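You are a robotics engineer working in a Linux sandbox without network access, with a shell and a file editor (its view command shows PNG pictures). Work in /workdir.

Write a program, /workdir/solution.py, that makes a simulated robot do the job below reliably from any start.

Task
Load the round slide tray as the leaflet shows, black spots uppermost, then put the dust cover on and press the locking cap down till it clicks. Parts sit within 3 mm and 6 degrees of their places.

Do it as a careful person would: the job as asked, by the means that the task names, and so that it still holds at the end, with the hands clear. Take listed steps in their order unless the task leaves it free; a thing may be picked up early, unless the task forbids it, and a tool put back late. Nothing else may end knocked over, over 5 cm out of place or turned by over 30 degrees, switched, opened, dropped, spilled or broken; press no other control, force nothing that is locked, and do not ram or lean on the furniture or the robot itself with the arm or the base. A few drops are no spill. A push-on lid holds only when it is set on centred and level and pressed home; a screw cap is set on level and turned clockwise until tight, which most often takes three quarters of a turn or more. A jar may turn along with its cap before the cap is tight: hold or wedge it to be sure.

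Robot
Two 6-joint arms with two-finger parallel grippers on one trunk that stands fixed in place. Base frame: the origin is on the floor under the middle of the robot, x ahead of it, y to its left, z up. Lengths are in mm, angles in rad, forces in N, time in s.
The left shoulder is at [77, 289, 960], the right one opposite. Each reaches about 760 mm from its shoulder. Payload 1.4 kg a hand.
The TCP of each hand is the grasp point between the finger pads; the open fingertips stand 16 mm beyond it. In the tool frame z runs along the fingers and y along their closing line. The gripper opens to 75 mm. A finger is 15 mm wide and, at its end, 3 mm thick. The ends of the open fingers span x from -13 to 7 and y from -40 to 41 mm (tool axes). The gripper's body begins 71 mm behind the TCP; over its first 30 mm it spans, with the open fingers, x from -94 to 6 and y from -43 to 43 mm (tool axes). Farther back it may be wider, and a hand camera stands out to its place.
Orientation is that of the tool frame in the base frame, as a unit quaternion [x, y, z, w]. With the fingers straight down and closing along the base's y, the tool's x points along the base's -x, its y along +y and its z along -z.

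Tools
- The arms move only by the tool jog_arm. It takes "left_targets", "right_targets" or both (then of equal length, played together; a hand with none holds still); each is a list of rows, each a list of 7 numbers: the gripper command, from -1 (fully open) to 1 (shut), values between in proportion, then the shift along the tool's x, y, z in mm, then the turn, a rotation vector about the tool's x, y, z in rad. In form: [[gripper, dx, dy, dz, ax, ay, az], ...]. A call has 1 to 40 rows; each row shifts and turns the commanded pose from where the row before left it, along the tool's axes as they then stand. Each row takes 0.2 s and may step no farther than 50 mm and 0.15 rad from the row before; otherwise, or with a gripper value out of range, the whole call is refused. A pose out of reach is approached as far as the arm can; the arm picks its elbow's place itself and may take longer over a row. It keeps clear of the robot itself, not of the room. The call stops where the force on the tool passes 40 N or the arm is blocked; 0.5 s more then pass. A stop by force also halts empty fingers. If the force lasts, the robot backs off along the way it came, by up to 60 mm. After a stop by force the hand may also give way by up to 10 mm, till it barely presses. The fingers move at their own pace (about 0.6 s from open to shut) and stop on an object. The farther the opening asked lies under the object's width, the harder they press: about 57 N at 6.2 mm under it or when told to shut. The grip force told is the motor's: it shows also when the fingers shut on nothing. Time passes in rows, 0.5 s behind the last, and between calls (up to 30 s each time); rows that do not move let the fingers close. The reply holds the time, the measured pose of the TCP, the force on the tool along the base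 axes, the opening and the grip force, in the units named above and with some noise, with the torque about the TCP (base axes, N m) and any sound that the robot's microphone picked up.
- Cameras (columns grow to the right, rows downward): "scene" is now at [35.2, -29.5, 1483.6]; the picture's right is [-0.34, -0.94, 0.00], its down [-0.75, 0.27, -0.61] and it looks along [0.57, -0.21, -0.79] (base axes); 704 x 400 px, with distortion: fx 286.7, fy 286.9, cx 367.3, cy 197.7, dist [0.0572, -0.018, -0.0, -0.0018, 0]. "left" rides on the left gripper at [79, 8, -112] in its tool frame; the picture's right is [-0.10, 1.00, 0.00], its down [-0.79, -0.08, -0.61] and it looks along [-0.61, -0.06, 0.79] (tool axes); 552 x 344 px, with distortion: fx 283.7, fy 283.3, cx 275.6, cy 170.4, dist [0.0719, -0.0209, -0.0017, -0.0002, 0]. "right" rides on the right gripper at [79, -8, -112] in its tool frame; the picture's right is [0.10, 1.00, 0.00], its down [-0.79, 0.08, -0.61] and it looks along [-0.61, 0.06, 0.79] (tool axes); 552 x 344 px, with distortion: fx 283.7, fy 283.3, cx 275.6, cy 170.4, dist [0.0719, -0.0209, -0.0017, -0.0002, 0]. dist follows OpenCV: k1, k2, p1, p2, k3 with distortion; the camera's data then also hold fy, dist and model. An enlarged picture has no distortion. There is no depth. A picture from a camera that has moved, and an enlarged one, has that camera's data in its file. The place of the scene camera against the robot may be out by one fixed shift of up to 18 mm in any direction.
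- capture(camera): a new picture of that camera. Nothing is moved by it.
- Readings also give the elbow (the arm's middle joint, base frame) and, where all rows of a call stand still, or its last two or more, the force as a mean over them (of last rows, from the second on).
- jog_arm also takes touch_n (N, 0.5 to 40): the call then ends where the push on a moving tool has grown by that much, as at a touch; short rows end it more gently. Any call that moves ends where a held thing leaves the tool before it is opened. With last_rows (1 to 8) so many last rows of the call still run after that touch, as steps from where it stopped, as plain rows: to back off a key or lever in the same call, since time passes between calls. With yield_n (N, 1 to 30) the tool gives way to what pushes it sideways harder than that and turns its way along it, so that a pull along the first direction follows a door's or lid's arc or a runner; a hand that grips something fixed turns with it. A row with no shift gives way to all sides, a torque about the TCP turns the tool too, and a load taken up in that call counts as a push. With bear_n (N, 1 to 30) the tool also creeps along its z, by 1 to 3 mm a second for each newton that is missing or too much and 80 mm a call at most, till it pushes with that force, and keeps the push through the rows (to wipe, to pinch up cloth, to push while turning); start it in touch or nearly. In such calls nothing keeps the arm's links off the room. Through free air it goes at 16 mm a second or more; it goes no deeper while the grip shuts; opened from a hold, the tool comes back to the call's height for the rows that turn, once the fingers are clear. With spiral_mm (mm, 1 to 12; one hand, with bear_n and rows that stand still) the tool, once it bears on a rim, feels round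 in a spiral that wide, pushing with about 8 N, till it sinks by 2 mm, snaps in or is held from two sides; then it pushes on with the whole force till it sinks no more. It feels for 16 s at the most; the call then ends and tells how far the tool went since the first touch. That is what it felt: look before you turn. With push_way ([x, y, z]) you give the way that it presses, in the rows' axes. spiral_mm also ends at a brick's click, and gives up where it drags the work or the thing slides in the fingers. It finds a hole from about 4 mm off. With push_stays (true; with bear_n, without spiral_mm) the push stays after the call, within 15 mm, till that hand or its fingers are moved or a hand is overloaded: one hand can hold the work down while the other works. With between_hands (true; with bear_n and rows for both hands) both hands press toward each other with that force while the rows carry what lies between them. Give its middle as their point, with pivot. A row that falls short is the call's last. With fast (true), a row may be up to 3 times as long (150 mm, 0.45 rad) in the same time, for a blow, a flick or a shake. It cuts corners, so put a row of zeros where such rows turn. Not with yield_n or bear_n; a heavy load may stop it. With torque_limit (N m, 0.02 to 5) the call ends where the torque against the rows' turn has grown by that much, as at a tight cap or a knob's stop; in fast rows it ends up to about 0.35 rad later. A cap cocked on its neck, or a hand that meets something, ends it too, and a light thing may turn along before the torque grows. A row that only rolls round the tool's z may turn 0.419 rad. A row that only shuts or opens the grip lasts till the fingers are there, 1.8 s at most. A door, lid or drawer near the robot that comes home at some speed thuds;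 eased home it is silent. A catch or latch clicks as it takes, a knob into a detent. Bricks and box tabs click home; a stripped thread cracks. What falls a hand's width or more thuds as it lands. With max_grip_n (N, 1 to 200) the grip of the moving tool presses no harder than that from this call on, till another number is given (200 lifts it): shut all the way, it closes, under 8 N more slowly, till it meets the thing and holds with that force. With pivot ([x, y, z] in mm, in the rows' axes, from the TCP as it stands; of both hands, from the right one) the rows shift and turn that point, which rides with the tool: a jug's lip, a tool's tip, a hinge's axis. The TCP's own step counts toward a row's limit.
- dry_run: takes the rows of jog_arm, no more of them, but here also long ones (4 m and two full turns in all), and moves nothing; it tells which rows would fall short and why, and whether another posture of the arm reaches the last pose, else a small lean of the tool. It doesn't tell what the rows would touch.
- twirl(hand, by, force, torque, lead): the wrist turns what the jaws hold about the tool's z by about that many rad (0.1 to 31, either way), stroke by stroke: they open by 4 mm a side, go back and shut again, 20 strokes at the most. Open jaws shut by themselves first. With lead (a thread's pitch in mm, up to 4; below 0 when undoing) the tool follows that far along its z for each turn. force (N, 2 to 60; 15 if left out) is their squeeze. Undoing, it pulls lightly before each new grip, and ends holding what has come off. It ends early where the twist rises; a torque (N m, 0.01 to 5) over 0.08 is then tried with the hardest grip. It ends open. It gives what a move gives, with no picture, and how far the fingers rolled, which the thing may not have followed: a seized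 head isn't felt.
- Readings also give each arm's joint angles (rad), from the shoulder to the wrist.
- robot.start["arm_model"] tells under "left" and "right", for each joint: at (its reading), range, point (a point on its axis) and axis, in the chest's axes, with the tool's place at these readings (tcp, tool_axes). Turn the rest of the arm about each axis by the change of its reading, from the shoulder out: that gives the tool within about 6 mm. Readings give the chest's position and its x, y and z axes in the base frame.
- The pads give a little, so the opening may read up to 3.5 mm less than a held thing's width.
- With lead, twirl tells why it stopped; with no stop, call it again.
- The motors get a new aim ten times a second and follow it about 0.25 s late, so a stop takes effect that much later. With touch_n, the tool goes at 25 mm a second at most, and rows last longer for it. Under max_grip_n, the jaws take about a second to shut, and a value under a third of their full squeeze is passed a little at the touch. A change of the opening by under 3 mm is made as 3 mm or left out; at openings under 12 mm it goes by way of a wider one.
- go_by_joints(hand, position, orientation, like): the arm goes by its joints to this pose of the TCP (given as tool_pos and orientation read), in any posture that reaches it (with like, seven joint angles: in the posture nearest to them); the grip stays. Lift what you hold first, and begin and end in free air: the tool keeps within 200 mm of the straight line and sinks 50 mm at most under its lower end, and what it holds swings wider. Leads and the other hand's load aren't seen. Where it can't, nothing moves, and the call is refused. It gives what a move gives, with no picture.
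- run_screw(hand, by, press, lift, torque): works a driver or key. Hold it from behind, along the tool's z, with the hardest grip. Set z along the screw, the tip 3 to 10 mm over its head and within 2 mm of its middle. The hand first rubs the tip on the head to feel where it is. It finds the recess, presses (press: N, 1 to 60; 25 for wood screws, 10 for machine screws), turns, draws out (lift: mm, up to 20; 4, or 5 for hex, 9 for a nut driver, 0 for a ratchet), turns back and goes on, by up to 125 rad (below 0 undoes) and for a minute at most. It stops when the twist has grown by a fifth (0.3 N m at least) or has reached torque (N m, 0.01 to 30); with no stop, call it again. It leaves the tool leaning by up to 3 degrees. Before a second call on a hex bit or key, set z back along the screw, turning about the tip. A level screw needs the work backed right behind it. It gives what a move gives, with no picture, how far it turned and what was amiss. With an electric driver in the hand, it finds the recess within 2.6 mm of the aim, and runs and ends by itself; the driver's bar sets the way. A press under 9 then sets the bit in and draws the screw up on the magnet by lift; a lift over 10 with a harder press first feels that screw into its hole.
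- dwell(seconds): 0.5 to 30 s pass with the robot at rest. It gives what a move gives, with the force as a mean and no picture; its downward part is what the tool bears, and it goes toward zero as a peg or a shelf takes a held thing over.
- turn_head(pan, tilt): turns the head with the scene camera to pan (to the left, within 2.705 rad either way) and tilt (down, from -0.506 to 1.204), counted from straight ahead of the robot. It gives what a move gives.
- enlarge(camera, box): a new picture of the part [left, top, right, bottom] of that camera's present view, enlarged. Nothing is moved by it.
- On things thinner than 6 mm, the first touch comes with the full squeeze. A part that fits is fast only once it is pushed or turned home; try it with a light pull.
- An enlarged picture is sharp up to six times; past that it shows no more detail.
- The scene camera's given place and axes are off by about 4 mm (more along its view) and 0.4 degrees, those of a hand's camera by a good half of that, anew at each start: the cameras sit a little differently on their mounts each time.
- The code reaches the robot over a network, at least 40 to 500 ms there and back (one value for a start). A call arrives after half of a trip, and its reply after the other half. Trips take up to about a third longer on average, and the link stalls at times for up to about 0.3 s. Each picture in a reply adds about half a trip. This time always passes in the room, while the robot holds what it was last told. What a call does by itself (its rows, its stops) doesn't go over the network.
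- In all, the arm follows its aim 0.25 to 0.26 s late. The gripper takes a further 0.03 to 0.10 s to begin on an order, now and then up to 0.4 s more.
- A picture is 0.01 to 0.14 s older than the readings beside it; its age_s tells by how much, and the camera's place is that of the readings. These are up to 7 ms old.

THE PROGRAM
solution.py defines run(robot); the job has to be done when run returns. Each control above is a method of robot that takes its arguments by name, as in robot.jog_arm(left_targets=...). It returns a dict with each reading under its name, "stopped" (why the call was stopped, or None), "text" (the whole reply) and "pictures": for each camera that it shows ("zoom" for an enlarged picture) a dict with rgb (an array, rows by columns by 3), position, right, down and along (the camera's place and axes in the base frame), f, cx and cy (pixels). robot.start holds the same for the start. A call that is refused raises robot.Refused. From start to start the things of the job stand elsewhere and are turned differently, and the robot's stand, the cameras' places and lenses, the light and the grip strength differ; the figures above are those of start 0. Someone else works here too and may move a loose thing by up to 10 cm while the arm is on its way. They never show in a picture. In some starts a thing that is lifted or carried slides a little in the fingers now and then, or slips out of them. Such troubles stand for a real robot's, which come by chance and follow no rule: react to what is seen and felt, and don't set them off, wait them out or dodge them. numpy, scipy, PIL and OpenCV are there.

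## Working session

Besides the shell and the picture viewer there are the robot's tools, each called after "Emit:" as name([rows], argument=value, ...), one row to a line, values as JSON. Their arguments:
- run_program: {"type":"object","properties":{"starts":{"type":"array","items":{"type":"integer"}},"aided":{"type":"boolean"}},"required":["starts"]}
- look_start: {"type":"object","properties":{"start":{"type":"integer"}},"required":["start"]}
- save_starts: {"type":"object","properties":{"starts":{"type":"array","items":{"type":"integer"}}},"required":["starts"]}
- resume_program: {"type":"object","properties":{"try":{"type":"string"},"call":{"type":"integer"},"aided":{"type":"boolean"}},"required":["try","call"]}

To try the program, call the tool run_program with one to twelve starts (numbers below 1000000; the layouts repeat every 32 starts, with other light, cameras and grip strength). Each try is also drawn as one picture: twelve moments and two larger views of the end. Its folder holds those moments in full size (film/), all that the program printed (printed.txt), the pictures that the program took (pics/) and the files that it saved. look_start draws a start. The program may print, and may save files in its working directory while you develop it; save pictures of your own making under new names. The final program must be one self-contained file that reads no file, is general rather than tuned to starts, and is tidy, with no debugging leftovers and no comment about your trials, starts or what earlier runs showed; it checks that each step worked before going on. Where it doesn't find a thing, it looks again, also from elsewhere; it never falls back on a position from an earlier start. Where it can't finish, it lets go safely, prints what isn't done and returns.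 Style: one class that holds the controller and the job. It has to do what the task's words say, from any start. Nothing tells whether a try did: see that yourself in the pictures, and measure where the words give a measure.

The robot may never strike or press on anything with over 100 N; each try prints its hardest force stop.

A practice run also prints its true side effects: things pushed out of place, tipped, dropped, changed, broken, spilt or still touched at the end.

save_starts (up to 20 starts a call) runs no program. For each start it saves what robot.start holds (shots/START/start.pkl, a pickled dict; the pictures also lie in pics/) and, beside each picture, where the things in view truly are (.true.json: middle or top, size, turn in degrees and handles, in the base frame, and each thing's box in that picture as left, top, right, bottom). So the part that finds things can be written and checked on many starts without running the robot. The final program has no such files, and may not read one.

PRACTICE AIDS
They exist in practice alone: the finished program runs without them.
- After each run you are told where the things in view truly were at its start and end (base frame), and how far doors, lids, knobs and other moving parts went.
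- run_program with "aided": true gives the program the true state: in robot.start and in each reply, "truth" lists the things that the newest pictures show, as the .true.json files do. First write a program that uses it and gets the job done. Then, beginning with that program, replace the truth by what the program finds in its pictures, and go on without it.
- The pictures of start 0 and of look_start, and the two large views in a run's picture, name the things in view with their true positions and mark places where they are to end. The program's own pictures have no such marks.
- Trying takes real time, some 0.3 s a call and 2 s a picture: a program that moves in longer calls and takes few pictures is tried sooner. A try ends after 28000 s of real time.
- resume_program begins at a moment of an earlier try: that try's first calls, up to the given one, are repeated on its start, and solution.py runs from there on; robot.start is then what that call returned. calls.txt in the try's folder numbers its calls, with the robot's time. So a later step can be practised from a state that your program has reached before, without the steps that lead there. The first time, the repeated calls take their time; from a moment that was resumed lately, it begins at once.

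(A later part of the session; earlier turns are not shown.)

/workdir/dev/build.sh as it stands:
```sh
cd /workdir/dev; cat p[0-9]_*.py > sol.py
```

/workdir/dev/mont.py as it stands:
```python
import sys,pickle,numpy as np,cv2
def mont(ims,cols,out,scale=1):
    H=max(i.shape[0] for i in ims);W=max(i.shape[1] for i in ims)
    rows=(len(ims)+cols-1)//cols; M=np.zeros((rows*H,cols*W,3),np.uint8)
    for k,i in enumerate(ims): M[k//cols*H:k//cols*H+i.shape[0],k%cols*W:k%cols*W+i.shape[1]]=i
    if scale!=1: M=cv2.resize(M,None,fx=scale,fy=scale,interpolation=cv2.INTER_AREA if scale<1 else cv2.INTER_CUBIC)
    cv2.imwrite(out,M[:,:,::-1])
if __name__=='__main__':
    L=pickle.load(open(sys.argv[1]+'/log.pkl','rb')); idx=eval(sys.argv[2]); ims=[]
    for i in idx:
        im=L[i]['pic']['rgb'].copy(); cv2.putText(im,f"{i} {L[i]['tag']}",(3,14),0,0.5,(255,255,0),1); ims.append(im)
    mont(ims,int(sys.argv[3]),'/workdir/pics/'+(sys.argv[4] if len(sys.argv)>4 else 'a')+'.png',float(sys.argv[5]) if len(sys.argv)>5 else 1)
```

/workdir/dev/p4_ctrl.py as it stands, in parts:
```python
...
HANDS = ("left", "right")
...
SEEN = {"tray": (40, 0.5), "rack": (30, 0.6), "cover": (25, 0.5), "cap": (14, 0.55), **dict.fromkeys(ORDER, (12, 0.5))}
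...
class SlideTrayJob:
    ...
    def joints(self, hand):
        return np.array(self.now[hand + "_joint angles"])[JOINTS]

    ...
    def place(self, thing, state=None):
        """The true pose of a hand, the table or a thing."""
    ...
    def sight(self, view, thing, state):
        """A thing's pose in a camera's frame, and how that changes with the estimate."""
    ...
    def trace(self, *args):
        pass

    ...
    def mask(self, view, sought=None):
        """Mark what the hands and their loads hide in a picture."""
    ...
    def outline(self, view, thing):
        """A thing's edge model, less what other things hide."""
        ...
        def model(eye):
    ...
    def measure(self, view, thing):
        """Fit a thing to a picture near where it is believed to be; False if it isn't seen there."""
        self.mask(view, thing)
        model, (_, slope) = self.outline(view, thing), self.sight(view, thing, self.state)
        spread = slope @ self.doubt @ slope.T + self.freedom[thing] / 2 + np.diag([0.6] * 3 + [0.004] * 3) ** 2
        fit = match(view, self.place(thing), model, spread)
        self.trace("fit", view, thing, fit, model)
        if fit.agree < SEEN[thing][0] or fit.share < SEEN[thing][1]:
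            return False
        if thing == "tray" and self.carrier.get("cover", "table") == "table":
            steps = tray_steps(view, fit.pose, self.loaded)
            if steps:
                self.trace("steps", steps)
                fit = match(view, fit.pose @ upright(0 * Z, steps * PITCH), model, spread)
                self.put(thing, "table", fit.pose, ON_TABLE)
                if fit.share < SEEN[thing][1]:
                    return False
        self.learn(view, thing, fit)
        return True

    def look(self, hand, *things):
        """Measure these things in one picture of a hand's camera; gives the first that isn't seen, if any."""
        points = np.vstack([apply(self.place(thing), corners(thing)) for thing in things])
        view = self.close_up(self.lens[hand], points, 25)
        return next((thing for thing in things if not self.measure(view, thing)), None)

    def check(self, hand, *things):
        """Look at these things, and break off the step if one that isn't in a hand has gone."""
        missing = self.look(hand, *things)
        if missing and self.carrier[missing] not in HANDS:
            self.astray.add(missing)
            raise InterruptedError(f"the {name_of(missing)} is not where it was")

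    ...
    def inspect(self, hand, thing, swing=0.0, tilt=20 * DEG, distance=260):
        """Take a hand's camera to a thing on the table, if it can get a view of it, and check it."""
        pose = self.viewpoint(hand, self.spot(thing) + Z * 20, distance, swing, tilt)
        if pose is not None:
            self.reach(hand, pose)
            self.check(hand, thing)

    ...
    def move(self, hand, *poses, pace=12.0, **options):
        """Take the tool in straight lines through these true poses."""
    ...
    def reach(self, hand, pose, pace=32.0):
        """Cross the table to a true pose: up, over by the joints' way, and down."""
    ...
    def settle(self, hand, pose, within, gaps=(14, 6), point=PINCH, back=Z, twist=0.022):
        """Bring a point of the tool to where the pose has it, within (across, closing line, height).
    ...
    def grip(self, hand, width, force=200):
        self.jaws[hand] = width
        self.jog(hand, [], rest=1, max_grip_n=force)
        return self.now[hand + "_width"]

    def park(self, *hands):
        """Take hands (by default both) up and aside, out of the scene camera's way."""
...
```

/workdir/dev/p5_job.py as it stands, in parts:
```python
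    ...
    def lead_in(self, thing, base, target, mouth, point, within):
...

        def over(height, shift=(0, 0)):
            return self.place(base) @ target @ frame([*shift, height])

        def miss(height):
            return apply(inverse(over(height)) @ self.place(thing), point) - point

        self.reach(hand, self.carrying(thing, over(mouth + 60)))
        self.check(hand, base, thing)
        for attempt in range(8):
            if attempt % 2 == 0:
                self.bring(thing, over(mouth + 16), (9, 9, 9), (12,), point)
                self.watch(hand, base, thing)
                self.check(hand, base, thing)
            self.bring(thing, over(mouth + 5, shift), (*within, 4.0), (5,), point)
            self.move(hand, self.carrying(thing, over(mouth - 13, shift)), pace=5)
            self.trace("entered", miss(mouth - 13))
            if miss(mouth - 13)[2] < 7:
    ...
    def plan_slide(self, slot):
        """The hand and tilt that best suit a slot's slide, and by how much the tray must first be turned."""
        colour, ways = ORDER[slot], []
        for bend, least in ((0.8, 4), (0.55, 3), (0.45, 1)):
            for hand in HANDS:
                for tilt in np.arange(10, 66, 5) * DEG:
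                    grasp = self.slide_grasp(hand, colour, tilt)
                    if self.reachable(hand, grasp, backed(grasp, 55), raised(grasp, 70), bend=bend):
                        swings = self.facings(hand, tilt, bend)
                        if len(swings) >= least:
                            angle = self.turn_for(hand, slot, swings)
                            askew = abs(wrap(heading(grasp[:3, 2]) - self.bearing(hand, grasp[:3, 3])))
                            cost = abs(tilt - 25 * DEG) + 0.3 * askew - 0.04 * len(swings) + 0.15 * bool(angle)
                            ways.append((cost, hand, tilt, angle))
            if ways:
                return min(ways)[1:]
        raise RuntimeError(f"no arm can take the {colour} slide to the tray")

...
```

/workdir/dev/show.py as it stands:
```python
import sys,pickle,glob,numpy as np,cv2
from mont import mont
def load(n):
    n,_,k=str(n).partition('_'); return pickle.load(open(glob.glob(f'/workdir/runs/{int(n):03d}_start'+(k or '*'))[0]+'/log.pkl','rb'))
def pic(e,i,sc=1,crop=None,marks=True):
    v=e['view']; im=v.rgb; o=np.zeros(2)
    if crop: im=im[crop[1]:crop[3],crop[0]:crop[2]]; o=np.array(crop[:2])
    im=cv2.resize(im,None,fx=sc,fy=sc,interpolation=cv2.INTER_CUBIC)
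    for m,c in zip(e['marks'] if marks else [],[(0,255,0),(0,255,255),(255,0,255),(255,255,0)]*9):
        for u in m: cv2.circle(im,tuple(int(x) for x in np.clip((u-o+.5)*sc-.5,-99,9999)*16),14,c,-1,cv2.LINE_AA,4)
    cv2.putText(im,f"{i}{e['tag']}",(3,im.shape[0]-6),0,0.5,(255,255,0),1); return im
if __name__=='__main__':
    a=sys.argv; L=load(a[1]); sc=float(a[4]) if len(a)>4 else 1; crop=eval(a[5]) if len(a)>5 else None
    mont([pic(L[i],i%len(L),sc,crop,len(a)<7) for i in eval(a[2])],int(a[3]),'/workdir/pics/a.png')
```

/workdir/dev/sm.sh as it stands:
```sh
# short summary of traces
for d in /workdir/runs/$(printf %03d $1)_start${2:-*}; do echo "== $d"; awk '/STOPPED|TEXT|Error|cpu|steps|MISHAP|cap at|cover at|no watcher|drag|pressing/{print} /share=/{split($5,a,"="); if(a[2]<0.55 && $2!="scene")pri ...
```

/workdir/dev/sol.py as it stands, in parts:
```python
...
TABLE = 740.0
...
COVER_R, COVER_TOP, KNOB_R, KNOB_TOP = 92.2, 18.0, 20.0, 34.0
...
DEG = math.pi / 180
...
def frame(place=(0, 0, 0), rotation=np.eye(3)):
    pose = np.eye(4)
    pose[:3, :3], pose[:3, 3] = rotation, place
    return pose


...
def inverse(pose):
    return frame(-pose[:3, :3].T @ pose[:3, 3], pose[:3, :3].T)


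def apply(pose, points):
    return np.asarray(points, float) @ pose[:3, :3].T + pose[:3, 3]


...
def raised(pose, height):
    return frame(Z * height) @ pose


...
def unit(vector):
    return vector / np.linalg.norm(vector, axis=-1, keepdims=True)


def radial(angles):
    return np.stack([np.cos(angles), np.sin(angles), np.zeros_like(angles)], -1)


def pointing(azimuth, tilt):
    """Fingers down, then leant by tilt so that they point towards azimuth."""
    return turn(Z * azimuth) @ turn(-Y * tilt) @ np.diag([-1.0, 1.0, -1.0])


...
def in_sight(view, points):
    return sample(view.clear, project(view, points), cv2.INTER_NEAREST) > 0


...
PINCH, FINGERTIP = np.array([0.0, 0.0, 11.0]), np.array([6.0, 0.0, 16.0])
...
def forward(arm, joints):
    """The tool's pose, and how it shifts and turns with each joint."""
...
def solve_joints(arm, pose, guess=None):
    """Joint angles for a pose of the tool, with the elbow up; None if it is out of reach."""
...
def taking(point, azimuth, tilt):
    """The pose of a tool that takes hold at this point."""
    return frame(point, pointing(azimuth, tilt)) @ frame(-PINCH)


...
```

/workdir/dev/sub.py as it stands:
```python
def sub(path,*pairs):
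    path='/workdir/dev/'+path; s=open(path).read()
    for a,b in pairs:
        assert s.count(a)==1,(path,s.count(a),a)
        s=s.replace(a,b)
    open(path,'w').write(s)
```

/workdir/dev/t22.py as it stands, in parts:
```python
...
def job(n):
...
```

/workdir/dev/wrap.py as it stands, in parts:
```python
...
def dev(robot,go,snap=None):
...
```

Emit:
run_program(starts=[0,15,3,4,11])

```text
start 0: the program ran to its end; ended at 623 s after 336 calls; force stops 0; side effects: none; picture: runs/026_start0/film.png
truly, at the start (base frame, mm): round slide tray middle [635.0, -96.0, 784.0], turned -56.0 degrees; blue slide middle [429.0, 7.0, 771.0], turned -60.0 degrees; yellow slide middle [375.0, 101.0, 771.0], turned -60.0 degrees; red slide middle [465.0, -55.0, 771.0], turned -60.0 degrees; white slide middle [339.0, 163.0, 771.0], turned -60.0 degrees; green slide middle [393.0, 69.0, 771.0], turned -60.0 degrees; orange slide middle [447.0, -24.0, 771.0], turned -60.0 degrees; purple slide middle [357.0, 132.0, 771.0], turned -60.0 degrees; pink slide middle [411.0, 38.0, 771.0], turned -60.0 degrees; dust cover middle [799.0, -282.0, 757.0], turned 28.0 degrees; locking cap middle [533.0, -191.0, 750.0], turned 95.0 degrees; slide sorter middle [402.0, 54.0, 751.0], turned -60.0 degrees; slide leaflet middle [570.0, 330.0, 873.0], turned -51.0 degrees
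truly, at the end (base frame, mm): round slide tray middle [626.0, -140.0, 784.0], turned 114.0 degrees; blue slide middle [677.0, -117.0, 771.0], turned 115.0 degrees; yellow slide middle [682.0, -145.0, 771.0], turned 84.0 degrees; red slide middle [672.0, -173.0, 771.0], turned 54.0 degrees; white slide middle [649.0, -193.0, 771.0], turned 24.0 degrees; green slide middle [620.0, -197.0, 771.0], turned -6.0 degrees; orange slide middle [593.0, -186.0, 771.0], turned -36.0 degrees; purple slide middle [573.0, -163.0, 771.0], turned -66.0 degrees; pink slide middle [569.0, -135.0, 771.0], turned -96.0 degrees; dust cover middle [799.0, -282.0, 757.0], turned 28.0 degrees; locking cap middle [533.0, -192.0, 750.0], turned 95.0 degrees; blue ticket pad middle [206.0, 532.0, 758.0], turned -45.0 degrees; front cover middle [145.0, 470.0, 756.0], turned -45.0 degrees; ribbed board middle [85.0, 530.0, 747.0], turned -45.0 degrees; box leaflet middle [220.0, 750.0, 873.0], turned 135.0 degrees
~~~~~~~~~~~~~~~~~^^
  File "/workdir/dev/sol.py", line 1435, in fit_cover
    target = self.set_on_pin("cover", PIN_TOP - 16)
  File "/workdir/dev/sol.py", line 1416, in set_on_pin
    raise RuntimeError(f"no arm can take the {thing} to the tray")
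RuntimeError: no arm can take the cover to the tray

start 15: the program ran to its end; ended at 354 s after 219 calls; force stops 0; side effects: talk slide white is still touched; picture: runs/026_start15/film.png
truly, at the start (base frame, mm): round slide tray middle [430.0, -194.0, 784.0], turned -112.0 degrees; blue slide middle [519.0, 61.0, 771.0], turned -153.0 degrees; yellow slide middle [615.0, 111.0, 771.0], turned -153.0 degrees; red slide middle [455.0, 28.0, 771.0], turned -153.0 degrees; white slide middle [678.0, 144.0, 771.0], turned -153.0 degrees; green slide middle [583.0, 95.0, 771.0], turned -153.0 degrees; orange slide middle [487.0, 45.0, 771.0], turned -153.0 degrees; purple slide middle [646.0, 128.0, 771.0], turned -153.0 degrees; pink slide middle [551.0, 78.0, 771.0], turned -153.0 degrees; dust cover middle [184.0, -435.0, 757.0], turned -61.0 degrees; locking cap middle [249.0, -286.0, 750.0], turned 90.0 degrees; type leaflet middle [468.0, -503.0, 873.0], turned 45.0 degrees; slide sorter middle [567.0, 86.0, 751.0], turned -153.0 degrees
truly, at the end (base frame, mm): round slide tray middle [422.0, -109.0, 784.0], turned -48.0 degrees; blue slide middle [381.0, -147.0, 771.0], turned -47.0 degrees; yellow slide middle [367.0, -121.0, 771.0], turned -77.0 degrees; red slide middle [369.0, -91.0, 771.0], turned -108.0 degrees; white slide middle [384.0, -65.0, 860.0], turned -138.0 degrees; green slide middle [582.0, 94.0, 771.0], turned -152.0 degrees; orange slide middle [486.0, 44.0, 771.0], turned -152.0 degrees; purple slide middle [646.0, 128.0, 771.0], turned -152.0 degrees; pink slide middle [550.0, 78.0, 771.0], turned -152.0 degrees; dust cover middle [184.0, -435.0, 757.0], turned -61.0 degrees; locking cap middle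 [249.0, -286.0, 750.0], turned 90.0 degrees; slide sorter middle [566.0, 86.0, 751.0], turned -152.0 degrees; type leaflet middle [468.0, -503.0, 873.0], turned 45.0 degrees; slide leaflet middle [813.0, -76.0, 873.0], turned -126.0 degrees
work())
                                        ~~~~~~^^
  File "/workdir/dev/sol.py", line 1473, in work
    self.persist(self.load, slot)
    ~~~~~~~~~~~~^^^^^^^^^^^^^^^^^
  File "/workdir/dev/sol.py", line 1468, in persist
    raise RuntimeError("too many mishaps")
RuntimeError: too many mishaps

start 3: the program ran to its end; ended at 574 s after 369 calls; force stops 0; side effects: none; picture: runs/026_start3/film.png
truly, at the start (base frame, mm): round slide tray middle [466.0, -107.0, 784.0], turned 4.0 degrees; blue slide middle [512.0, 143.0, 771.0], turned -89.0 degrees; yellow slide middle [510.0, 251.0, 771.0], turned -89.0 degrees; red slide middle [514.0, 71.0, 771.0], turned -89.0 degrees; white slide middle [508.0, 323.0, 771.0], turned -89.0 degrees; green slide middle [511.0, 215.0, 771.0], turned -89.0 degrees; orange slide middle [513.0, 107.0, 771.0], turned -89.0 degrees; purple slide middle [509.0, 287.0, 771.0], turned -89.0 degrees; pink slide middle [512.0, 179.0, 771.0], turned -89.0 degrees; dust cover middle [447.0, -388.0, 757.0], turned 17.0 degrees; locking cap middle [320.0, -184.0, 750.0], turned -154.0 degrees; black divider middle [395.0, 630.0, 756.0], turned -90.0 degrees; front cover middle [485.0, 630.0, 756.0], turned -90.0 degrees; ribbed board middle [485.0, 715.0, 747.0], turned -90.0 degrees; yellow ticket pad middle [398.0, 800.0, 758.0], turned -90.0 degrees; blue ticket pad middle [572.0, 630.0, 758.0], turned -90.0 degrees
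truly, at the end (base frame, mm): round slide tray middle [453.0, -120.0, 784.0], turned 70.0 degrees; blue slide middle [506.0, -140.0, 771.0], turned 70.0 degrees; yellow slide middle [490.0, -164.0, 771.0], turned 40.0 degrees; red slide middle [463.0, -176.0, 771.0], turned 10.0 degrees; white slide middle [434.0, -174.0, 771.0], turned -20.0 degrees; green slide middle [410.0, -157.0, 771.0], turned -50.0 degrees; orange slide middle [397.0, -130.0, 771.0], turned -80.0 degrees; purple slide middle [399.0, -101.0, 771.0], turned -110.0 degrees; pink slide middle [417.0, -77.0, 771.0], turned -140.0 degrees; dust cover middle [454.0, -120.0, 799.0], turned 50.0 degrees; locking cap middle [453.0, -120.0, 827.0], turned -154.0 degrees; black divider middle [395.0, 630.0, 756.0], turned -90.0 degrees; front cover middle [485.0, 630.0, 756.0], turned -90.0 degrees

start 4: the program ran to its end; ended at 699 s after 383 calls; force stops 0; side effects: none; picture: runs/026_start4/film.png
truly, at the start (base frame, mm): round slide tray middle [496.0, -119.0, 784.0], turned -171.0 degrees; blue slide middle [506.0, 112.0, 771.0], turned -112.0 degrees; yellow slide middle [546.0, 212.0, 771.0], turned -112.0 degrees; red slide middle [480.0, 45.0, 771.0], turned -112.0 degrees; white slide middle [573.0, 279.0, 771.0], turned -112.0 degrees; green slide middle [533.0, 179.0, 771.0], turned -112.0 degrees; orange slide middle [493.0, 78.0, 771.0], turned -112.0 degrees; purple slide middle [560.0, 245.0, 771.0], turned -112.0 degrees; pink slide middle [520.0, 145.0, 771.0], turned -112.0 degrees; dust cover middle [521.0, -457.0, 757.0], turned -158.0 degrees; locking cap middle [573.0, -272.0, 750.0], turned 41.0 degrees; black divider middle [445.0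, 630.0, 756.0], turned -90.0 degrees; front cover middle [535.0, 630.0, 756.0], turned -90.0 degrees; ribbed board middle [535.0, 715.0, 747.0], turned -90.0 degrees; yellow ticket pad middle [448.0, 800.0, 758.0], turned -90.0 degrees
truly, at the end (base frame, mm): round slide tray middle [493.0, -130.0, 784.0], turned 66.0 degrees; blue slide middle [544.0, -153.0, 771.0], turned 66.0 degrees; yellow slide middle [525.0, -176.0, 771.0], turned 36.0 degrees; red slide middle [498.0, -186.0, 771.0], turned 5.0 degrees; white slide middle [469.0, -181.0, 771.0], turned -25.0 degrees; green slide middle [446.0, -162.0, 771.0], turned -54.0 degrees; orange slide middle [436.0, -135.0, 771.0], turned -84.0 degrees; purple slide middle [441.0, -106.0, 771.0], turned -114.0 degrees; pink slide middle [460.0, -83.0, 771.0], turned -144.0 degrees; dust cover middle [492.0, -130.0, 799.0], turned -117.0 degrees; locking cap middle [493.0, -130.0, 827.0], turned 60.0 degrees; black divider middle [445.0, 630.0, 756.0], turned -90.0 degrees

start 11: the program ran to its end; ended at 646 s after 403 calls; force stops 0; side effects: none; picture: runs/026_start11/film.png
truly, at the start (base frame, mm): round slide tray middle [547.0, -133.0, 784.0], turned 90.0 degrees; blue slide middle [571.0, 175.0, 771.0], turned -91.0 degrees; yellow slide middle [573.0, 283.0, 771.0], turned -91.0 degrees; red slide middle [570.0, 103.0, 771.0], turned -91.0 degrees; white slide middle [575.0, 355.0, 771.0], turned -91.0 degrees; green slide middle [573.0, 247.0, 771.0], turned -91.0 degrees; orange slide middle [571.0, 139.0, 771.0], turned -91.0 degrees; purple slide middle [574.0, 319.0, 771.0], turned -91.0 degrees; pink slide middle [572.0, 211.0, 771.0], turned -91.0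 degrees; dust cover middle [532.0, -352.0, 757.0], turned -90.0 degrees; locking cap middle [396.0, -307.0, 750.0], turned -176.0 degrees; black divider middle [445.0, 630.0, 756.0], turned -90.0 degrees; front cover middle [535.0, 630.0, 756.0], turned -90.0 degrees; yellow ticket pad middle [448.0, 800.0, 758.0], turned -90.0 degrees; ribbed board middle [535.0, 715.0, 747.0], turned -90.0 degrees
truly, at the end (base frame, mm): round slide tray middle [527.0, -179.0, 784.0], turned 81.0 degrees; blue slide middle [582.0, -188.0, 771.0], turned 81.0 degrees; yellow slide middle [570.0, -215.0, 771.0], turned 51.0 degrees; red slide middle [546.0, -232.0, 771.0], turned 21.0 degrees; white slide middle [518.0, -235.0, 771.0], turned -10.0 degrees; green slide middle [490.0, -223.0, 771.0], turned -39.0 degrees; orange slide middle [474.0, -199.0, 771.0], turned -69.0 degrees; purple slide middle [470.0, -170.0, 771.0], turned -100.0 degrees; pink slide middle [483.0, -144.0, 771.0], turned -130.0 degrees; dust cover middle [527.0, -180.0, 799.0], turned -73.0 degrees; locking cap middle [527.0, -179.0, 827.0], turned -160.0 degrees; black divider middle [445.0, 630.0, 756.0], turned -90.0 degrees
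```

```bash
cd /workdir/dev; sh sm.sh 26 '*' 250
```

```text
== /workdir/runs/026_start0
#21 right blue n=0 share=0.00 [0. 0. 0.] [0. 0. 0.]
#29 right yellow n=0 share=0.00 [0. 0. 0.] [0. 0. 0.]
#39 right red n=0 share=0.00 [0. 0. 0.] [0. 0. 0.]
#47 right white n=0 share=0.00 [0. 0. 0.] [0. 0. 0.]
[172] t=312.6 steps 11
#57 right green n=0 share=0.00 [0. 0. 0.] [0. 0. 0.]
#65 right orange n=0 share=0.00 [0. 0. 0.] [0. 0. 0.]
#75 right purple n=0 share=0.00 [0. 0. 0.] [0. 0. 0.]
#83 right pink n=0 share=0.00 [0. 0. 0.] [0. 0. 0.]
[301] t=545.0 drag right 50.0 [-85.  -52.6  -0. ]
[305] t=554.0 pressing [-57.4 -38.5  15.6] [-0.8, 0.3, 0.6]
[306] t=557.8 pressing [-150.4  -90.7   -2.9] [1.6, -0.9, -1.2]
[311] t=566.7 dragged [ 1.  -0.7 -0. ]
[312] t=568.8 drag right 50.0 [-85.1 -52.5  -0. ]
[316] t=579.6 pressing [-57.1 -40.2  15.3] [-1.7, 0.1, 3.1]
[317] t=583.4 pressing [-148.7  -88.7   -2.8] [2.3, -0.7, -1.2]
[322] t=592.2 dragged [ 1.  -0.5 -0. ]
[323] t=594.3 drag right 50.0 [-85.1 -52.5  -0. ]
[327] t=605.1 pressing [-56.4 -38.3  15.4] [-3.1, 0.1, 2.4]
[328] t=608.9 pressing [-150.5  -88.    -4.2] [1.1, 0.0, -0.7]
[333] t=617.7 dragged [ 1.  -0.5 -0. ]
    raise RuntimeError(f"no arm can take the {thing} to the tray")
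RuntimeError: no arm can take the cover to the tray
cpu 34.565312507 clock 617.7 calls 336 pics 95
== /workdir/runs/026_start11
#23 left blue n=0 share=0.00 [0. 0. 0.] [0. 0. 0.]
[118] t=196.9 entered [ 2.3 -0.9 11.9]
#33 left yellow n=0 share=0.00 [0. 0. 0.] [0. 0. 0.]
#41 left red n=0 share=0.00 [0. 0. 0.] [0. 0. 0.]
#51 left white n=0 share=0.00 [0. 0. 0.] [0. 0. 0.]
#59 left green n=0 share=0.00 [0. 0. 0.] [0. 0. 0.]
#69 left orange n=0 share=0.00 [0. 0. 0.] [0. 0. 0.]
#77 left purple n=0 share=0.00 [0. 0. 0.] [0. 0. 0.]
#87 left pink n=0 share=0.00 [0. 0. 0.] [0. 0. 0.]
[370] t=588.8 cover at [ 0.5 -0.3 -0.1] [-0.1  0.2  0. ]
[401] t=634.6 cap at [-0.5 -0.1 -1.3] [ 0.4 -0.2 -0. ]
cpu 30.522029823 clock 645.5 calls 403 pics 106
== /workdir/runs/026_start15
#2 left tray n=41 share=0.18 [  2.3 -65.1 -21.8] [-4.2 -1.5  4.5]
[16] t=25.6 steps 5
#27 left blue n=0 share=0.00 [0. 0. 0.] [0. 0. 0.]
#35 left yellow n=0 share=0.00 [0. 0. 0.] [0. 0. 0.]
#43 left red n=0 share=0.00 [0. 0. 0.] [0. 0. 0.]
#48 left white n=17 share=0.52 [ 0.2  0.2 -0. ] [-0.2 -0.1  0. ]
[150] t=242.9 MISHAP the tray is not where it was
[159] t=258.6 MISHAP the tray is not where it was
[168] t=274.3 MISHAP the tray is not where it was
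[177] t=290.0 MISHAP the tray is not where it was
[186] t=305.8 MISHAP the tray is not where it was
[195] t=321.5 MISHAP the tray is not where it was
[204] t=337.3 MISHAP the tray is not where it was
[213] t=353.1 MISHAP the tray is not where it was
    raise RuntimeError("too many mishaps")
RuntimeError: too many mishaps
cpu 16.567432807 clock 353.1 calls 219 pics 99
== /workdir/runs/026_start3
#25 left blue n=0 share=0.00 [0. 0. 0.] [0. 0. 0.]
#33 left yellow n=0 share=0.00 [0. 0. 0.] [0. 0. 0.]
#41 left red n=0 share=0.00 [0. 0. 0.] [0. 0. 0.]
#51 left white n=0 share=0.00 [0. 0. 0.] [0. 0. 0.]
#59 left green n=0 share=0.00 [0. 0. 0.] [0. 0. 0.]
#67 left orange n=0 share=0.00 [0. 0. 0.] [0. 0. 0.]
#77 left purple n=0 share=0.00 [0. 0. 0.] [0. 0. 0.]
#85 left pink n=0 share=0.00 [0. 0. 0.] [0. 0. 0.]
#90 right cover n=29 share=0.54 [0.2 0.5 0.1] [-0.  -0.1 -0. ]
[336] t=520.4 cover at [ 0.5 -0.2  0.2] [-0.1  0.1 -0. ]
#99 left cap n=0 share=0.00 [ 0.1 -0.6  1.2] [0.  0.1 0. ]
[367] t=563.6 cap at [ 0.  -0.  -1.1] [0.2 0.2 0. ]
cpu 30.708144591 clock 573.7 calls 369 pics 104
== /workdir/runs/026_start4
#21 left blue n=0 share=0.00 [0. 0. 0.] [0. 0. 0.]
#31 left yellow n=0 share=0.00 [0. 0. 0.] [0. 0. 0.]
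#39 left red n=0 share=0.00 [0. 0. 0.] [0. 0. 0.]
#49 left white n=0 share=0.00 [0. 0. 0.] [0. 0. 0.]
#57 left green n=0 share=0.00 [0. 0. 0.] [0. 0. 0.]
#65 left orange n=0 share=0.00 [0. 0. 0.] [0. 0. 0.]
#75 left purple n=0 share=0.00 [0. 0. 0.] [0. 0. 0.]
[300] t=553.3 entered [ 1.3 -0.7  9.8]
[304] t=560.1 entered [ 0.8 -0.3  7.3]
#85 left pink n=0 share=0.00 [0. 0. 0.] [0. 0. 0.]
[349] t=631.2 cover at [-0.8 -0.1  0. ] [ 0.1  0.2 -0. ]
[381] t=686.4 cap at [-0.  -0.2 -1.2] [ 0.4 -0.   0. ]
cpu 28.998747668 clock 698.5 calls 383 pics 104
```

```bash
cd /workdir/dev; ls ../runs/026_start0/*.pkl; python3 show.py 26_0 "[86,87,88,89]" 2; sed -n '/MARK cover/,$p' ../runs/026_start0/trace.txt | head -14 | cut -c1-140;  python3 - <<'E'
from show import *
L=load('26_15'); 
for i in range(47,56): print(i,L[i]['tag'])
mont([pic(L[i],i) for i in (48,49,50,51,52,53)],3,'/workdir/pics/b.png')
E
sed -n '/MARK slot3/,$p' ../runs/026_start15/trace.txt | head -50 | cut -c1-140
```

```text
../runs/026_start0/log.pkl
../runs/026_start0/snap_129_slot3.pkl
../runs/026_start0/snap_156_slot4.pkl
../runs/026_start0/snap_198_slot5.pkl
../runs/026_start0/snap_226_slot6.pkl
../runs/026_start0/snap_272_slot7.pkl
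../runs/026_start0/snap_299_cover.pkl
../runs/026_start0/snap_31_slot0.pkl
../runs/026_start0/snap_56_slot1.pkl
../runs/026_start0/snap_85_slot2.pkl
[299] t=537.4 MARK cover
[301] t=545.0 drag right 50.0 [-85.  -52.6  -0. ]
    settle 15 [-1.1 -1.6 -3.4] [-0.2  0.3  0.1]
    settle 0 [-0.2 -0.8 -0.4] [-0.1  0.2 -0.2]
[305] t=554.0 pressing [-57.4 -38.5  15.6] [-0.8, 0.3, 0.6]
[306] t=557.8 pressing [-150.4  -90.7   -2.9] [1.6, -0.9, -1.2]
[307] t=560.3 find cover
#87 scene cover n=88 share=0.93 [-8.3  5.1  0.2] [-0.  0. -0.]
[311] t=566.7 dragged [ 1.  -0.7 -0. ]
[312] t=568.8 drag right 50.0 [-85.1 -52.5  -0. ]
    settle 15 [-0.2  2.1 -2.7] [-0.3  0.4 -0.3]
    settle 0 [ 0.1  0.6 -1.8] [-0.2  0.1 -0.1]
[316] t=579.6 pressing [-57.1 -40.2  15.3] [-1.7, 0.1, 3.1]
[317] t=583.4 pressing [-148.7  -88.7   -2.8] [2.3, -0.7, -1.2]
47  r tray
48  l rack white
49  l rack
50  l tray
51  l
52  r
53  s
54  s
55  s tray
[121] t=188.6 MARK slot3
[121] t=188.6 plan white left 65.0 53.78
[121] t=188.6 turn right 53.78 15.0
#46 right tray n=219 share=0.85 [-0.8  2.4 -0.5] [-0.  -0.1 -0.1]
    settle 22 [-0.8 -2.2 -2.5] [ 0.1  0.5 -0.2]
    settle 8 [ 1.5 -0.5  1.1] [-0.  -0.4  0.3]
    settle 0 [-0.7  0.1 -1. ] [-0.1  0.   0.1]
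[129] t=204.8 gripped tray 11.5
    settle 0 [ 3.2  3.3 -1.4] [-1.2 -2.2  0.3]
[131] t=208.6 rise [-2.1 -4.3  3.7]
[133] t=211.4 rise [-5.  -6.6 -0.3]
#47 right tray n=193 share=0.79 [-1.8  2.1 -0.2] [-0.2  0.   0.2]
[137] t=216.6 plan white left 65.0 0.0
#48 left rack n=93 share=0.78 [-0.3 -1.6 -4.1] [ 0.2  0.2 -0.4]
#48 left white n=17 share=0.52 [ 0.2  0.2 -0. ] [-0.2 -0.1  0. ]
    settle 22 [-0.3 -0.4 -2.9] [-0.2  0.1 -0.1]
    settle 8 [ 0.3  0.2 -1.4] [-0.2  0.2 -0.2]
    settle 0 [-0.7 -1.7 -0.5] [ 0.2 -0.2 -0.1]
    settle 0 [-0.  -0.6  1. ] [0.1 0.1 0.2]
[146] t=235.6 gripped white 2.0
#49 left rack n=68 share=0.81 [-0.3 -0.3 -0.3] [-0.   0.  -0.4]
#50 left tray n=16 share=0.73 [ 0.  -5.8 -0.6] [-0.2  0.   1.3]
[150] t=242.9 MISHAP the tray is not where it was
[150] t=242.9 MARK mishap
Mishap: the tray is not where it was.
[153] t=242.9 find tray
#55 scene tray n=274 share=0.83 [-1.3  1.3 -0.1] [-0.1  0.1  0.2]
[157] t=251.5 MARK slot3
#56 left tray n=14 share=0.74 [-0.6 -5.4 -0.7] [-0.2 -0.   0.8]
[159] t=258.6 MISHAP the tray is not where it was
[159] t=258.6 MARK mishap
Mishap: the tray is not where it was.
[162] t=258.6 find tray
#61 scene tray n=276 share=0.84 [-0. -0. -0.] [-0.1  0.   0. ]
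[166] t=267.2 MARK slot3
#62 left tray n=16 share=0.67 [-0.5 -4.7 -1. ] [-0.2  0.   1.3]
[168] t=274.3 MISHAP the tray is not where it was
[168] t=274.3 MARK mishap
Mishap: the tray is not where it was.
[171] t=274.3 find tray
#67 scene tray n=275 share=0.83 [-0. -0. -0.] [-0.1  0.   0. ]
[175] t=282.9 MARK slot3
#68 left tray n=16 share=0.73 [ 0.1 -4.7 -0.9] [-0.2 -0.   0.9]
[177] t=290.0 MISHAP the tray is not where it was
[177] t=290.0 MARK mishap
Mishap: the tray is not where it was.
[180] t=290.0 find tray
#73 scene tray n=275 share=0.83 [ 0. -0. -0.] [-0.  0.  0.]
[184] t=298.6 MARK slot3
#74 left tray n=15 share=0.75 [-0.4 -5.1 -0.7] [-0.2 -0.   0.6]
```

View /workdir/pics/b.png

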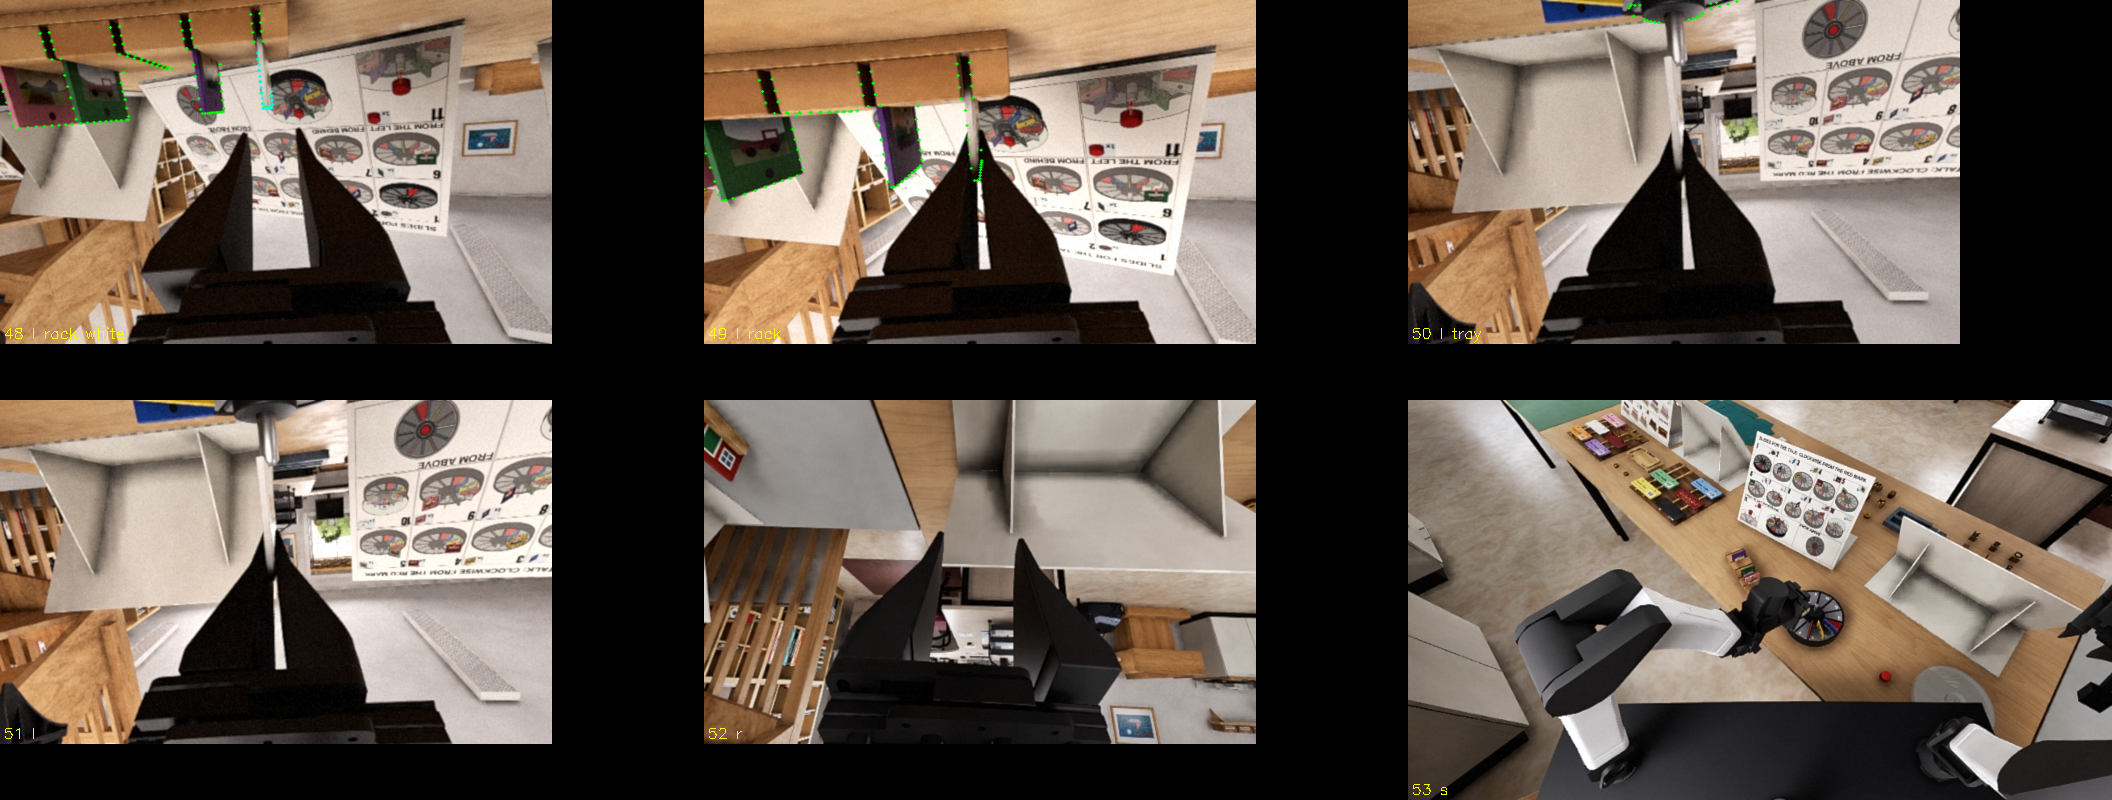

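```bash
cd /workdir/dev; python3 - <<'E'
from sub import sub
sub('p4_ctrl.py',
('''        """Fit a thing to a picture near where it is believed to be; False if it isn't seen there."""
        self.mask(view, thing)
        model, (_, slope) = self.outline(view, thing), self.sight(view, thing, self.state)
''','''        """Fit a thing to a picture near where it is believed to be.

        Gives True if it is seen there, False if it isn't, and None if too little of it could be in sight.
        """
        self.mask(view, thing)
        model, (seen, slope) = self.outline(view, thing), self.sight(view, thing, self.state)
        if in_sight(view, apply(self.place(thing), model(inverse(seen)[:3, 3])[:, :3])).sum() < 1.4 * SEEN[thing][0]:
            self.trace("out of sight", thing)
            return None
'''),
("gives the first that isn't seen, if any.","gives the first that is missing, if any."),
("if not self.measure(view, thing)), None)","if self.measure(view, thing) is False), None)"))
sub('p5_job.py',
("""                self.check(hand, base, thing)
                self.trace("down\"""","""                self.check(hand, base)
                self.trace("down\""""),
("""        for bend, least in ((0.8, 4), (0.55, 3), (0.45, 1)):
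            for hand in HANDS:
                for tilt in np.arange(10, 66, 5) * DEG:""","""        for bend, least, steepest in ((0.8, 4, 55), (0.55, 3, 60), (0.45, 1, 65)):
            for hand in HANDS:
                for tilt in np.arange(10, steepest + 1, 5) * DEG:"""))
E
sh build.sh; cat > ../solution.py <<'E'
import sys; sys.path.insert(0,'/workdir/dev')
from wrap import *
def go(self):
    hand='right'; self.park('left'); self.grip(hand,0)
    for depth,tilt in ((30,50),(55,50),(90,50)):
        self.inspect(hand,'cover',0,40*DEG)
        spot,bearing=self.spot('cover'),self.bearing(hand,self.spot('cover'))
        way=-25*radial(np.array(bearing+20*DEG))
        touch=frame(spot+72*unit(way)+Z*COVER_TOP,pointing(bearing,tilt*DEG))@frame(-FINGERTIP)
        self.reach(hand,raised(touch,40)); self.look(hand,'cover')
        self.settle(hand,raised(touch,3),(3,3,3),(15,),FINGERTIP)
        def tell(w): print(w,apply(self.place(hand),FINGERTIP)-spot,self.now[hand+'_wrist_force'],self.joints(hand)/DEG,self.aim[hand][:3,3],self.read[hand][:3,3])
        tell('over')
        self.move(hand,raised(touch,-depth),pace=6); tell('pressed %d'%depth); self.look(hand,'cover')
        for k in (1,2):
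            self.move(hand,frame(way*k/2)@raised(touch,-depth),pace=5); tell('pulled'); self.look(hand,'cover'); print('cover',self.spot('cover')-spot)
        self.move(hand,frame(way)@raised(touch,50))
def run(robot): dev(robot,go,'/workdir/runs/026_start0/snap_299_cover.pkl')
E
```

```text
(no output)
```

Emit:
resume_program(try="runs/026_start0", call=299)

```text
start 0: the program ran to its end; ended at 596 s after 34 calls; force stops 0; side effects: none; picture: runs/027_start0/film.png
truly, at the start (base frame, mm): round slide tray middle [635.0, -96.0, 784.0], turned -56.0 degrees; blue slide middle [429.0, 7.0, 771.0], turned -60.0 degrees; yellow slide middle [375.0, 101.0, 771.0], turned -60.0 degrees; red slide middle [465.0, -55.0, 771.0], turned -60.0 degrees; white slide middle [339.0, 163.0, 771.0], turned -60.0 degrees; green slide middle [393.0, 69.0, 771.0], turned -60.0 degrees; orange slide middle [447.0, -24.0, 771.0], turned -60.0 degrees; purple slide middle [357.0, 132.0, 771.0], turned -60.0 degrees; pink slide middle [411.0, 38.0, 771.0], turned -60.0 degrees; dust cover middle [799.0, -282.0, 757.0], turned 28.0 degrees; locking cap middle [533.0, -191.0, 750.0], turned 95.0 degrees; slide sorter middle [402.0, 54.0, 751.0], turned -60.0 degrees; slide leaflet middle [570.0, 330.0, 873.0], turned -51.0 degrees
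truly, at the end (base frame, mm): round slide tray middle [626.0, -140.0, 784.0], turned 114.0 degrees; blue slide middle [677.0, -117.0, 771.0], turned 115.0 degrees; yellow slide middle [682.0, -145.0, 771.0], turned 84.0 degrees; red slide middle [672.0, -173.0, 771.0], turned 54.0 degrees; white slide middle [649.0, -193.0, 771.0], turned 24.0 degrees; green slide middle [620.0, -197.0, 771.0], turned -6.0 degrees; orange slide middle [593.0, -186.0, 771.0], turned -36.0 degrees; purple slide middle [573.0, -163.0, 771.0], turned -66.0 degrees; pink slide middle [569.0, -135.0, 771.0], turned -96.0 degrees; dust cover middle [802.0, -282.0, 757.0], turned 28.0 degrees; locking cap middle [533.0, -192.0, 750.0], turned 95.0 degrees; blue ticket pad middle [206.0, 532.0, 758.0], turned -45.0 degrees; front cover middle [145.0, 470.0, 756.0], turned -45.0 degrees; ribbed board middle [85.0, 530.0, 747.0], turned -45.0 degrees; box leaflet middle [220.0, 750.0, 873.0], turned 135.0 degrees; type leaflet middle [998.0, -27.0, 873.0], turned 135.0 degrees
^^
  File "/workdir/dev/sol.py", line 1038, in jog
    raise InterruptedError(f"the {hand} arm was stopped: {self.now['stopped']}")
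InterruptedError: the right arm was stopped: stopped in row 5 (right hand): the arm was blocked (hand on something outside); the commanded pose is now the measured one
```

```bash
cd /workdir/dev; grep -v settle ../runs/027_start0/trace.txt | cut -c1-200
```

```text
#0 right cover n=59 share=0.80 [ 0.1 -1.7 -2.6] [-0.2  0.4 -2.2]
over [-67.1 -25.3  21.8] [2.9, -0.1, -0.3] [-0.9 70.8 51.6  7.6 88.5 -2.8] [ 723.4 -310.6  775.1] [ 724.2 -308.   778.1]
pressed 30 [-50.3 -26.1  16. ] [-1.1, -0.2, 2.6] [-0.9 73.9 49.5  2.5 88.4 -3.1] [ 723.4 -310.6  741.9] [ 740.2 -308.9  772. ]
#1 right cover n=12 share=0.14 [1.3 0.5 1.4] [-0.  -0.2 -0.2]
pulled [-58.5 -30.4  15.9] [1.8, 0.7, 3.3] [-1.4 70.9 56.4 -2.3 88.1 -3.3] [ 711.8 -315.2  742.1] [ 731.9 -313.2  771.9]
#2 right cover n=29 share=0.33 [-7.1 -2.3 -0.3] [-0.2 -0.3  0.2]
cover [ 0.4 -0.4 -0.3]
pulled [-69.5 -35.3  15.6] [2.8, 0.3, 3.0] [-1.8 67.9 62.6 -5.4 87.9 -3.6] [ 700.2 -319.7  742.2] [ 720.9 -317.9  771.8]
#3 right cover n=30 share=0.34 [-8.1 -1.4 -0.7] [-0.1 -0.2 -0. ]
cover [ 0.4 -0.4 -0.3]
#4 right cover n=66 share=0.87 [ 0.2  2.1 -1.5] [-0.2  0.1  0.1]
over [-67.2 -27.2  20.6] [0.4, 0.2, 0.9] [-1.  71.5 50.4  8.5 88.2 -3. ] [ 725.1 -308.9  774.9] [ 724.6 -308.9  776.6]
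pressed 55 [-33.9 -27.1  15.3] [-2.3, 0.7, 4.7] [-1.  77.3 45.8 -1.2 88.2 -3. ] [ 725.1 -308.9  716.5] [ 756.3 -309.2  770.2]
#5 right cover n=40 share=0.45 [-2.3  0.8 -2.9] [0.1 0.2 0.1]
pulled [-41.8 -30.2  15.1] [2.2, 0.9, 5.3] [-1.3 74.1 53.2 -6.2 88.  -3.1] [ 713.5 -313.4  716.7] [ 748.2 -312.3  770.1]
#6 right cover n=8 share=0.09 [ 9.3 -3.  -0.6] [0.1 0.  0. ]
cover [ 0.1  0.3 -0.1]
pulled [-52.3 -35.2  14.9] [1.7, 0.3, 4.4] [-1.8 71.  59.9 -9.9 87.7 -3.4] [ 701.9 -318.   716.8] [ 737.7 -317.2  770. ]
#7 right cover n=7 share=0.08 [ 1.7 -0.5 -1. ] [ 0.1 -0.  -0. ]
cover [ 0.1  0.3 -0.1]
#8 right cover n=69 share=0.90 [ 2.   0.8 -1.4] [-0.2  0.2  0. ]
over [-67.2 -26.6  18.7] [-2.5, -0.4, 0.7] [-0.9 72.  49.5  8.9 88.3 -2.9] [ 725.2 -308.3  772.9] [ 725.5 -308.   774.7]
pressed 90 [-18.4 -24.   13.5] [-0.7, 0.6, 11.9] [-0.8 81.7 40.  -3.3 87.8 -2.9] [ 725.2 -308.3  679.1] [ 771.8 -306.   767.7]
#9 right cover n=11 share=0.14 [ 8.4 33.1 -2. ] [-0.1  0.1  0.1]
   TEXT 330 stops so far: 1
   TEXT 330 stopped in row 5 (right hand): the arm was blocked (hand on something outside); the commanded pose is now the measured one
[330] STOPPED stopped in row 5 (right hand): the arm was blocked (hand on something outside); the commanded pose is now the measured one
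Traceback (most recent call last):
  File "/workdir/dev/wrap.py", line 64, in dev
    go(j)
    ~~^^^
  File "solution.py", line 16, in go
    self.move(hand,frame(way*k/2)@raised(touch,-depth),pace=5); tell('pulled'); self.look(hand,'cover'); print('cover',self.spot('cover')-spot)
    ~~~~~~~~~^^^^^^^^^^^^^^^^^^^^^^^^^^^^^^^^^^^^^^^^^^^^^^^^^
  File "/workdir/dev/sol.py", line 1049, in move
    self.jog(hand, way, **options)
    ~~~~~~~~^^^^^^^^^^^^^^^^^^^^^^
  File "/workdir/dev/sol.py", line 1038, in jog
    raise InterruptedError(f"the {hand} arm was stopped: {self.now['stopped']}")
InterruptedError: the right arm was stopped: stopped in row 5 (right hand): the arm was blocked (hand on something outside); the commanded pose is now the measured one
left off [ 0.2 -0.4 -0.1 -1.1  2.1  0.7] gain% [-0.6  0.2 -0.  -0.  -0.1 -0.4] foot [0.1 0.6 0.5] mount [ 0.8 -0.1  1.1] [0.  0.1 0. ]
right off [ 0.3  0.4 -0.2  0.1 -0.2  1.4] gain% [-0.4 -0.1  0.9  1.   0.2 -0.3] foot [ 6.4 -1.6 -0.2] mount [ 1.  -0.9  2.1] [-0.1  0.  -0.1]
scene [-4.5 -1.5 -1.8] table [-0.2]
cpu 3.3234222090000003 clock 594.4 calls 333 pics 13
```

```bash
cd /workdir/dev; cat > t25.py <<'E'
from t22 import *
from scipy.optimize import fsolve
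j=job(0); hand='right'; arm=j.arms[hand]; foot=arm.points[0]*[1,1,0]
q0=solve_joints(arm,taking(foot+[600,0,TABLE+30],0,55*DEG)); print(q0)
for tilt,z in ((55,28),(58,29),(60,30),(62,33),(65,38),(70,48)):
  out=f't{tilt} z{z}:'
  for j3 in (0.8,0.55,0.4,0.28,0.15,0.05):
    def f(x):
        q=q0.copy(); q[1],q[2],q[3]=x[0],j3,x[1]; p=forward(arm,q)[0]; return [apply(p,PINCH)[2]-TABLE-z,(np.arccos(-p[2,2])-tilt*DEG)*200]
    x=fsolve(f,[1.5,0.2]); q=q0.copy(); q[1],q[2],q[3]=x[0],j3,x[1]; p=forward(arm,q)[0]
    out+=f' {j3}:{np.linalg.norm((apply(p,PINCH)-foot)[:2]):.0f}'
  print(out,'cam z',round(apply(p,[79,0,-112])[2]-TABLE),q.round(2))
E
python3 t25.py; python3 - <<'E'
import sys; sys.path.insert(0,'/workdir/dev')
from show import *
L=load('27'); mont([pic(L[i],i,1,None,False) for i in (0,5,9)],3,'/workdir/pics/b.png')
E
ls ../runs/027_start0/film; tail -5 ../runs/027_start0/calls.txt
```

```text
[ 1.08089946e-04  9.28238539e-01  1.61180622e+00 -3.58181730e-01
  1.57085744e+00  1.28245981e-04]
t55 z28: 0.8:697 0.55:710 0.4:715 0.28:716 0.15:716 0.05:714 cam z 34 [0.   1.69 0.05 0.45 1.57 0.  ]
t58 z29: 0.8:705 0.55:719 0.4:724 0.28:725 0.15:725 0.05:723 cam z 27 [0.   1.7  0.05 0.38 1.57 0.  ]
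t60 z30: 0.8:711 0.55:725 0.4:729 0.28:731 0.15:731 0.05:729 cam z 23 [0.   1.71 0.05 0.33 1.57 0.  ]
t62 z33: 0.8:716 0.55:730 0.4:735 0.28:736 0.15:736 0.05:734 cam z 21 [0.   1.72 0.05 0.29 1.57 0.  ]
t65 z38: 0.8:724 0.55:738 0.4:742 0.28:744 0.15:743 0.05:742 cam z 18 [0.   1.73 0.05 0.22 1.57 0.  ]
t70 z48: 0.8:735 0.55:749 0.4:754 0.28:755 0.15:755 0.05:753 cam z 16 [0.   1.75 0.05 0.12 1.57 0.  ]
00_0s.png
01_30s.png
02_60s.png
03_90s.png
04_116s.png
05_148s.png
06_203s.png
07_255s.png
08_320s.png
09_404s.png
10_529s.png
11_596s.png
329 591.8 s capture
330 594.4 s jog_arm
331 594.8 s capture
332 595.2 s capture
333 595.7 s capture
```

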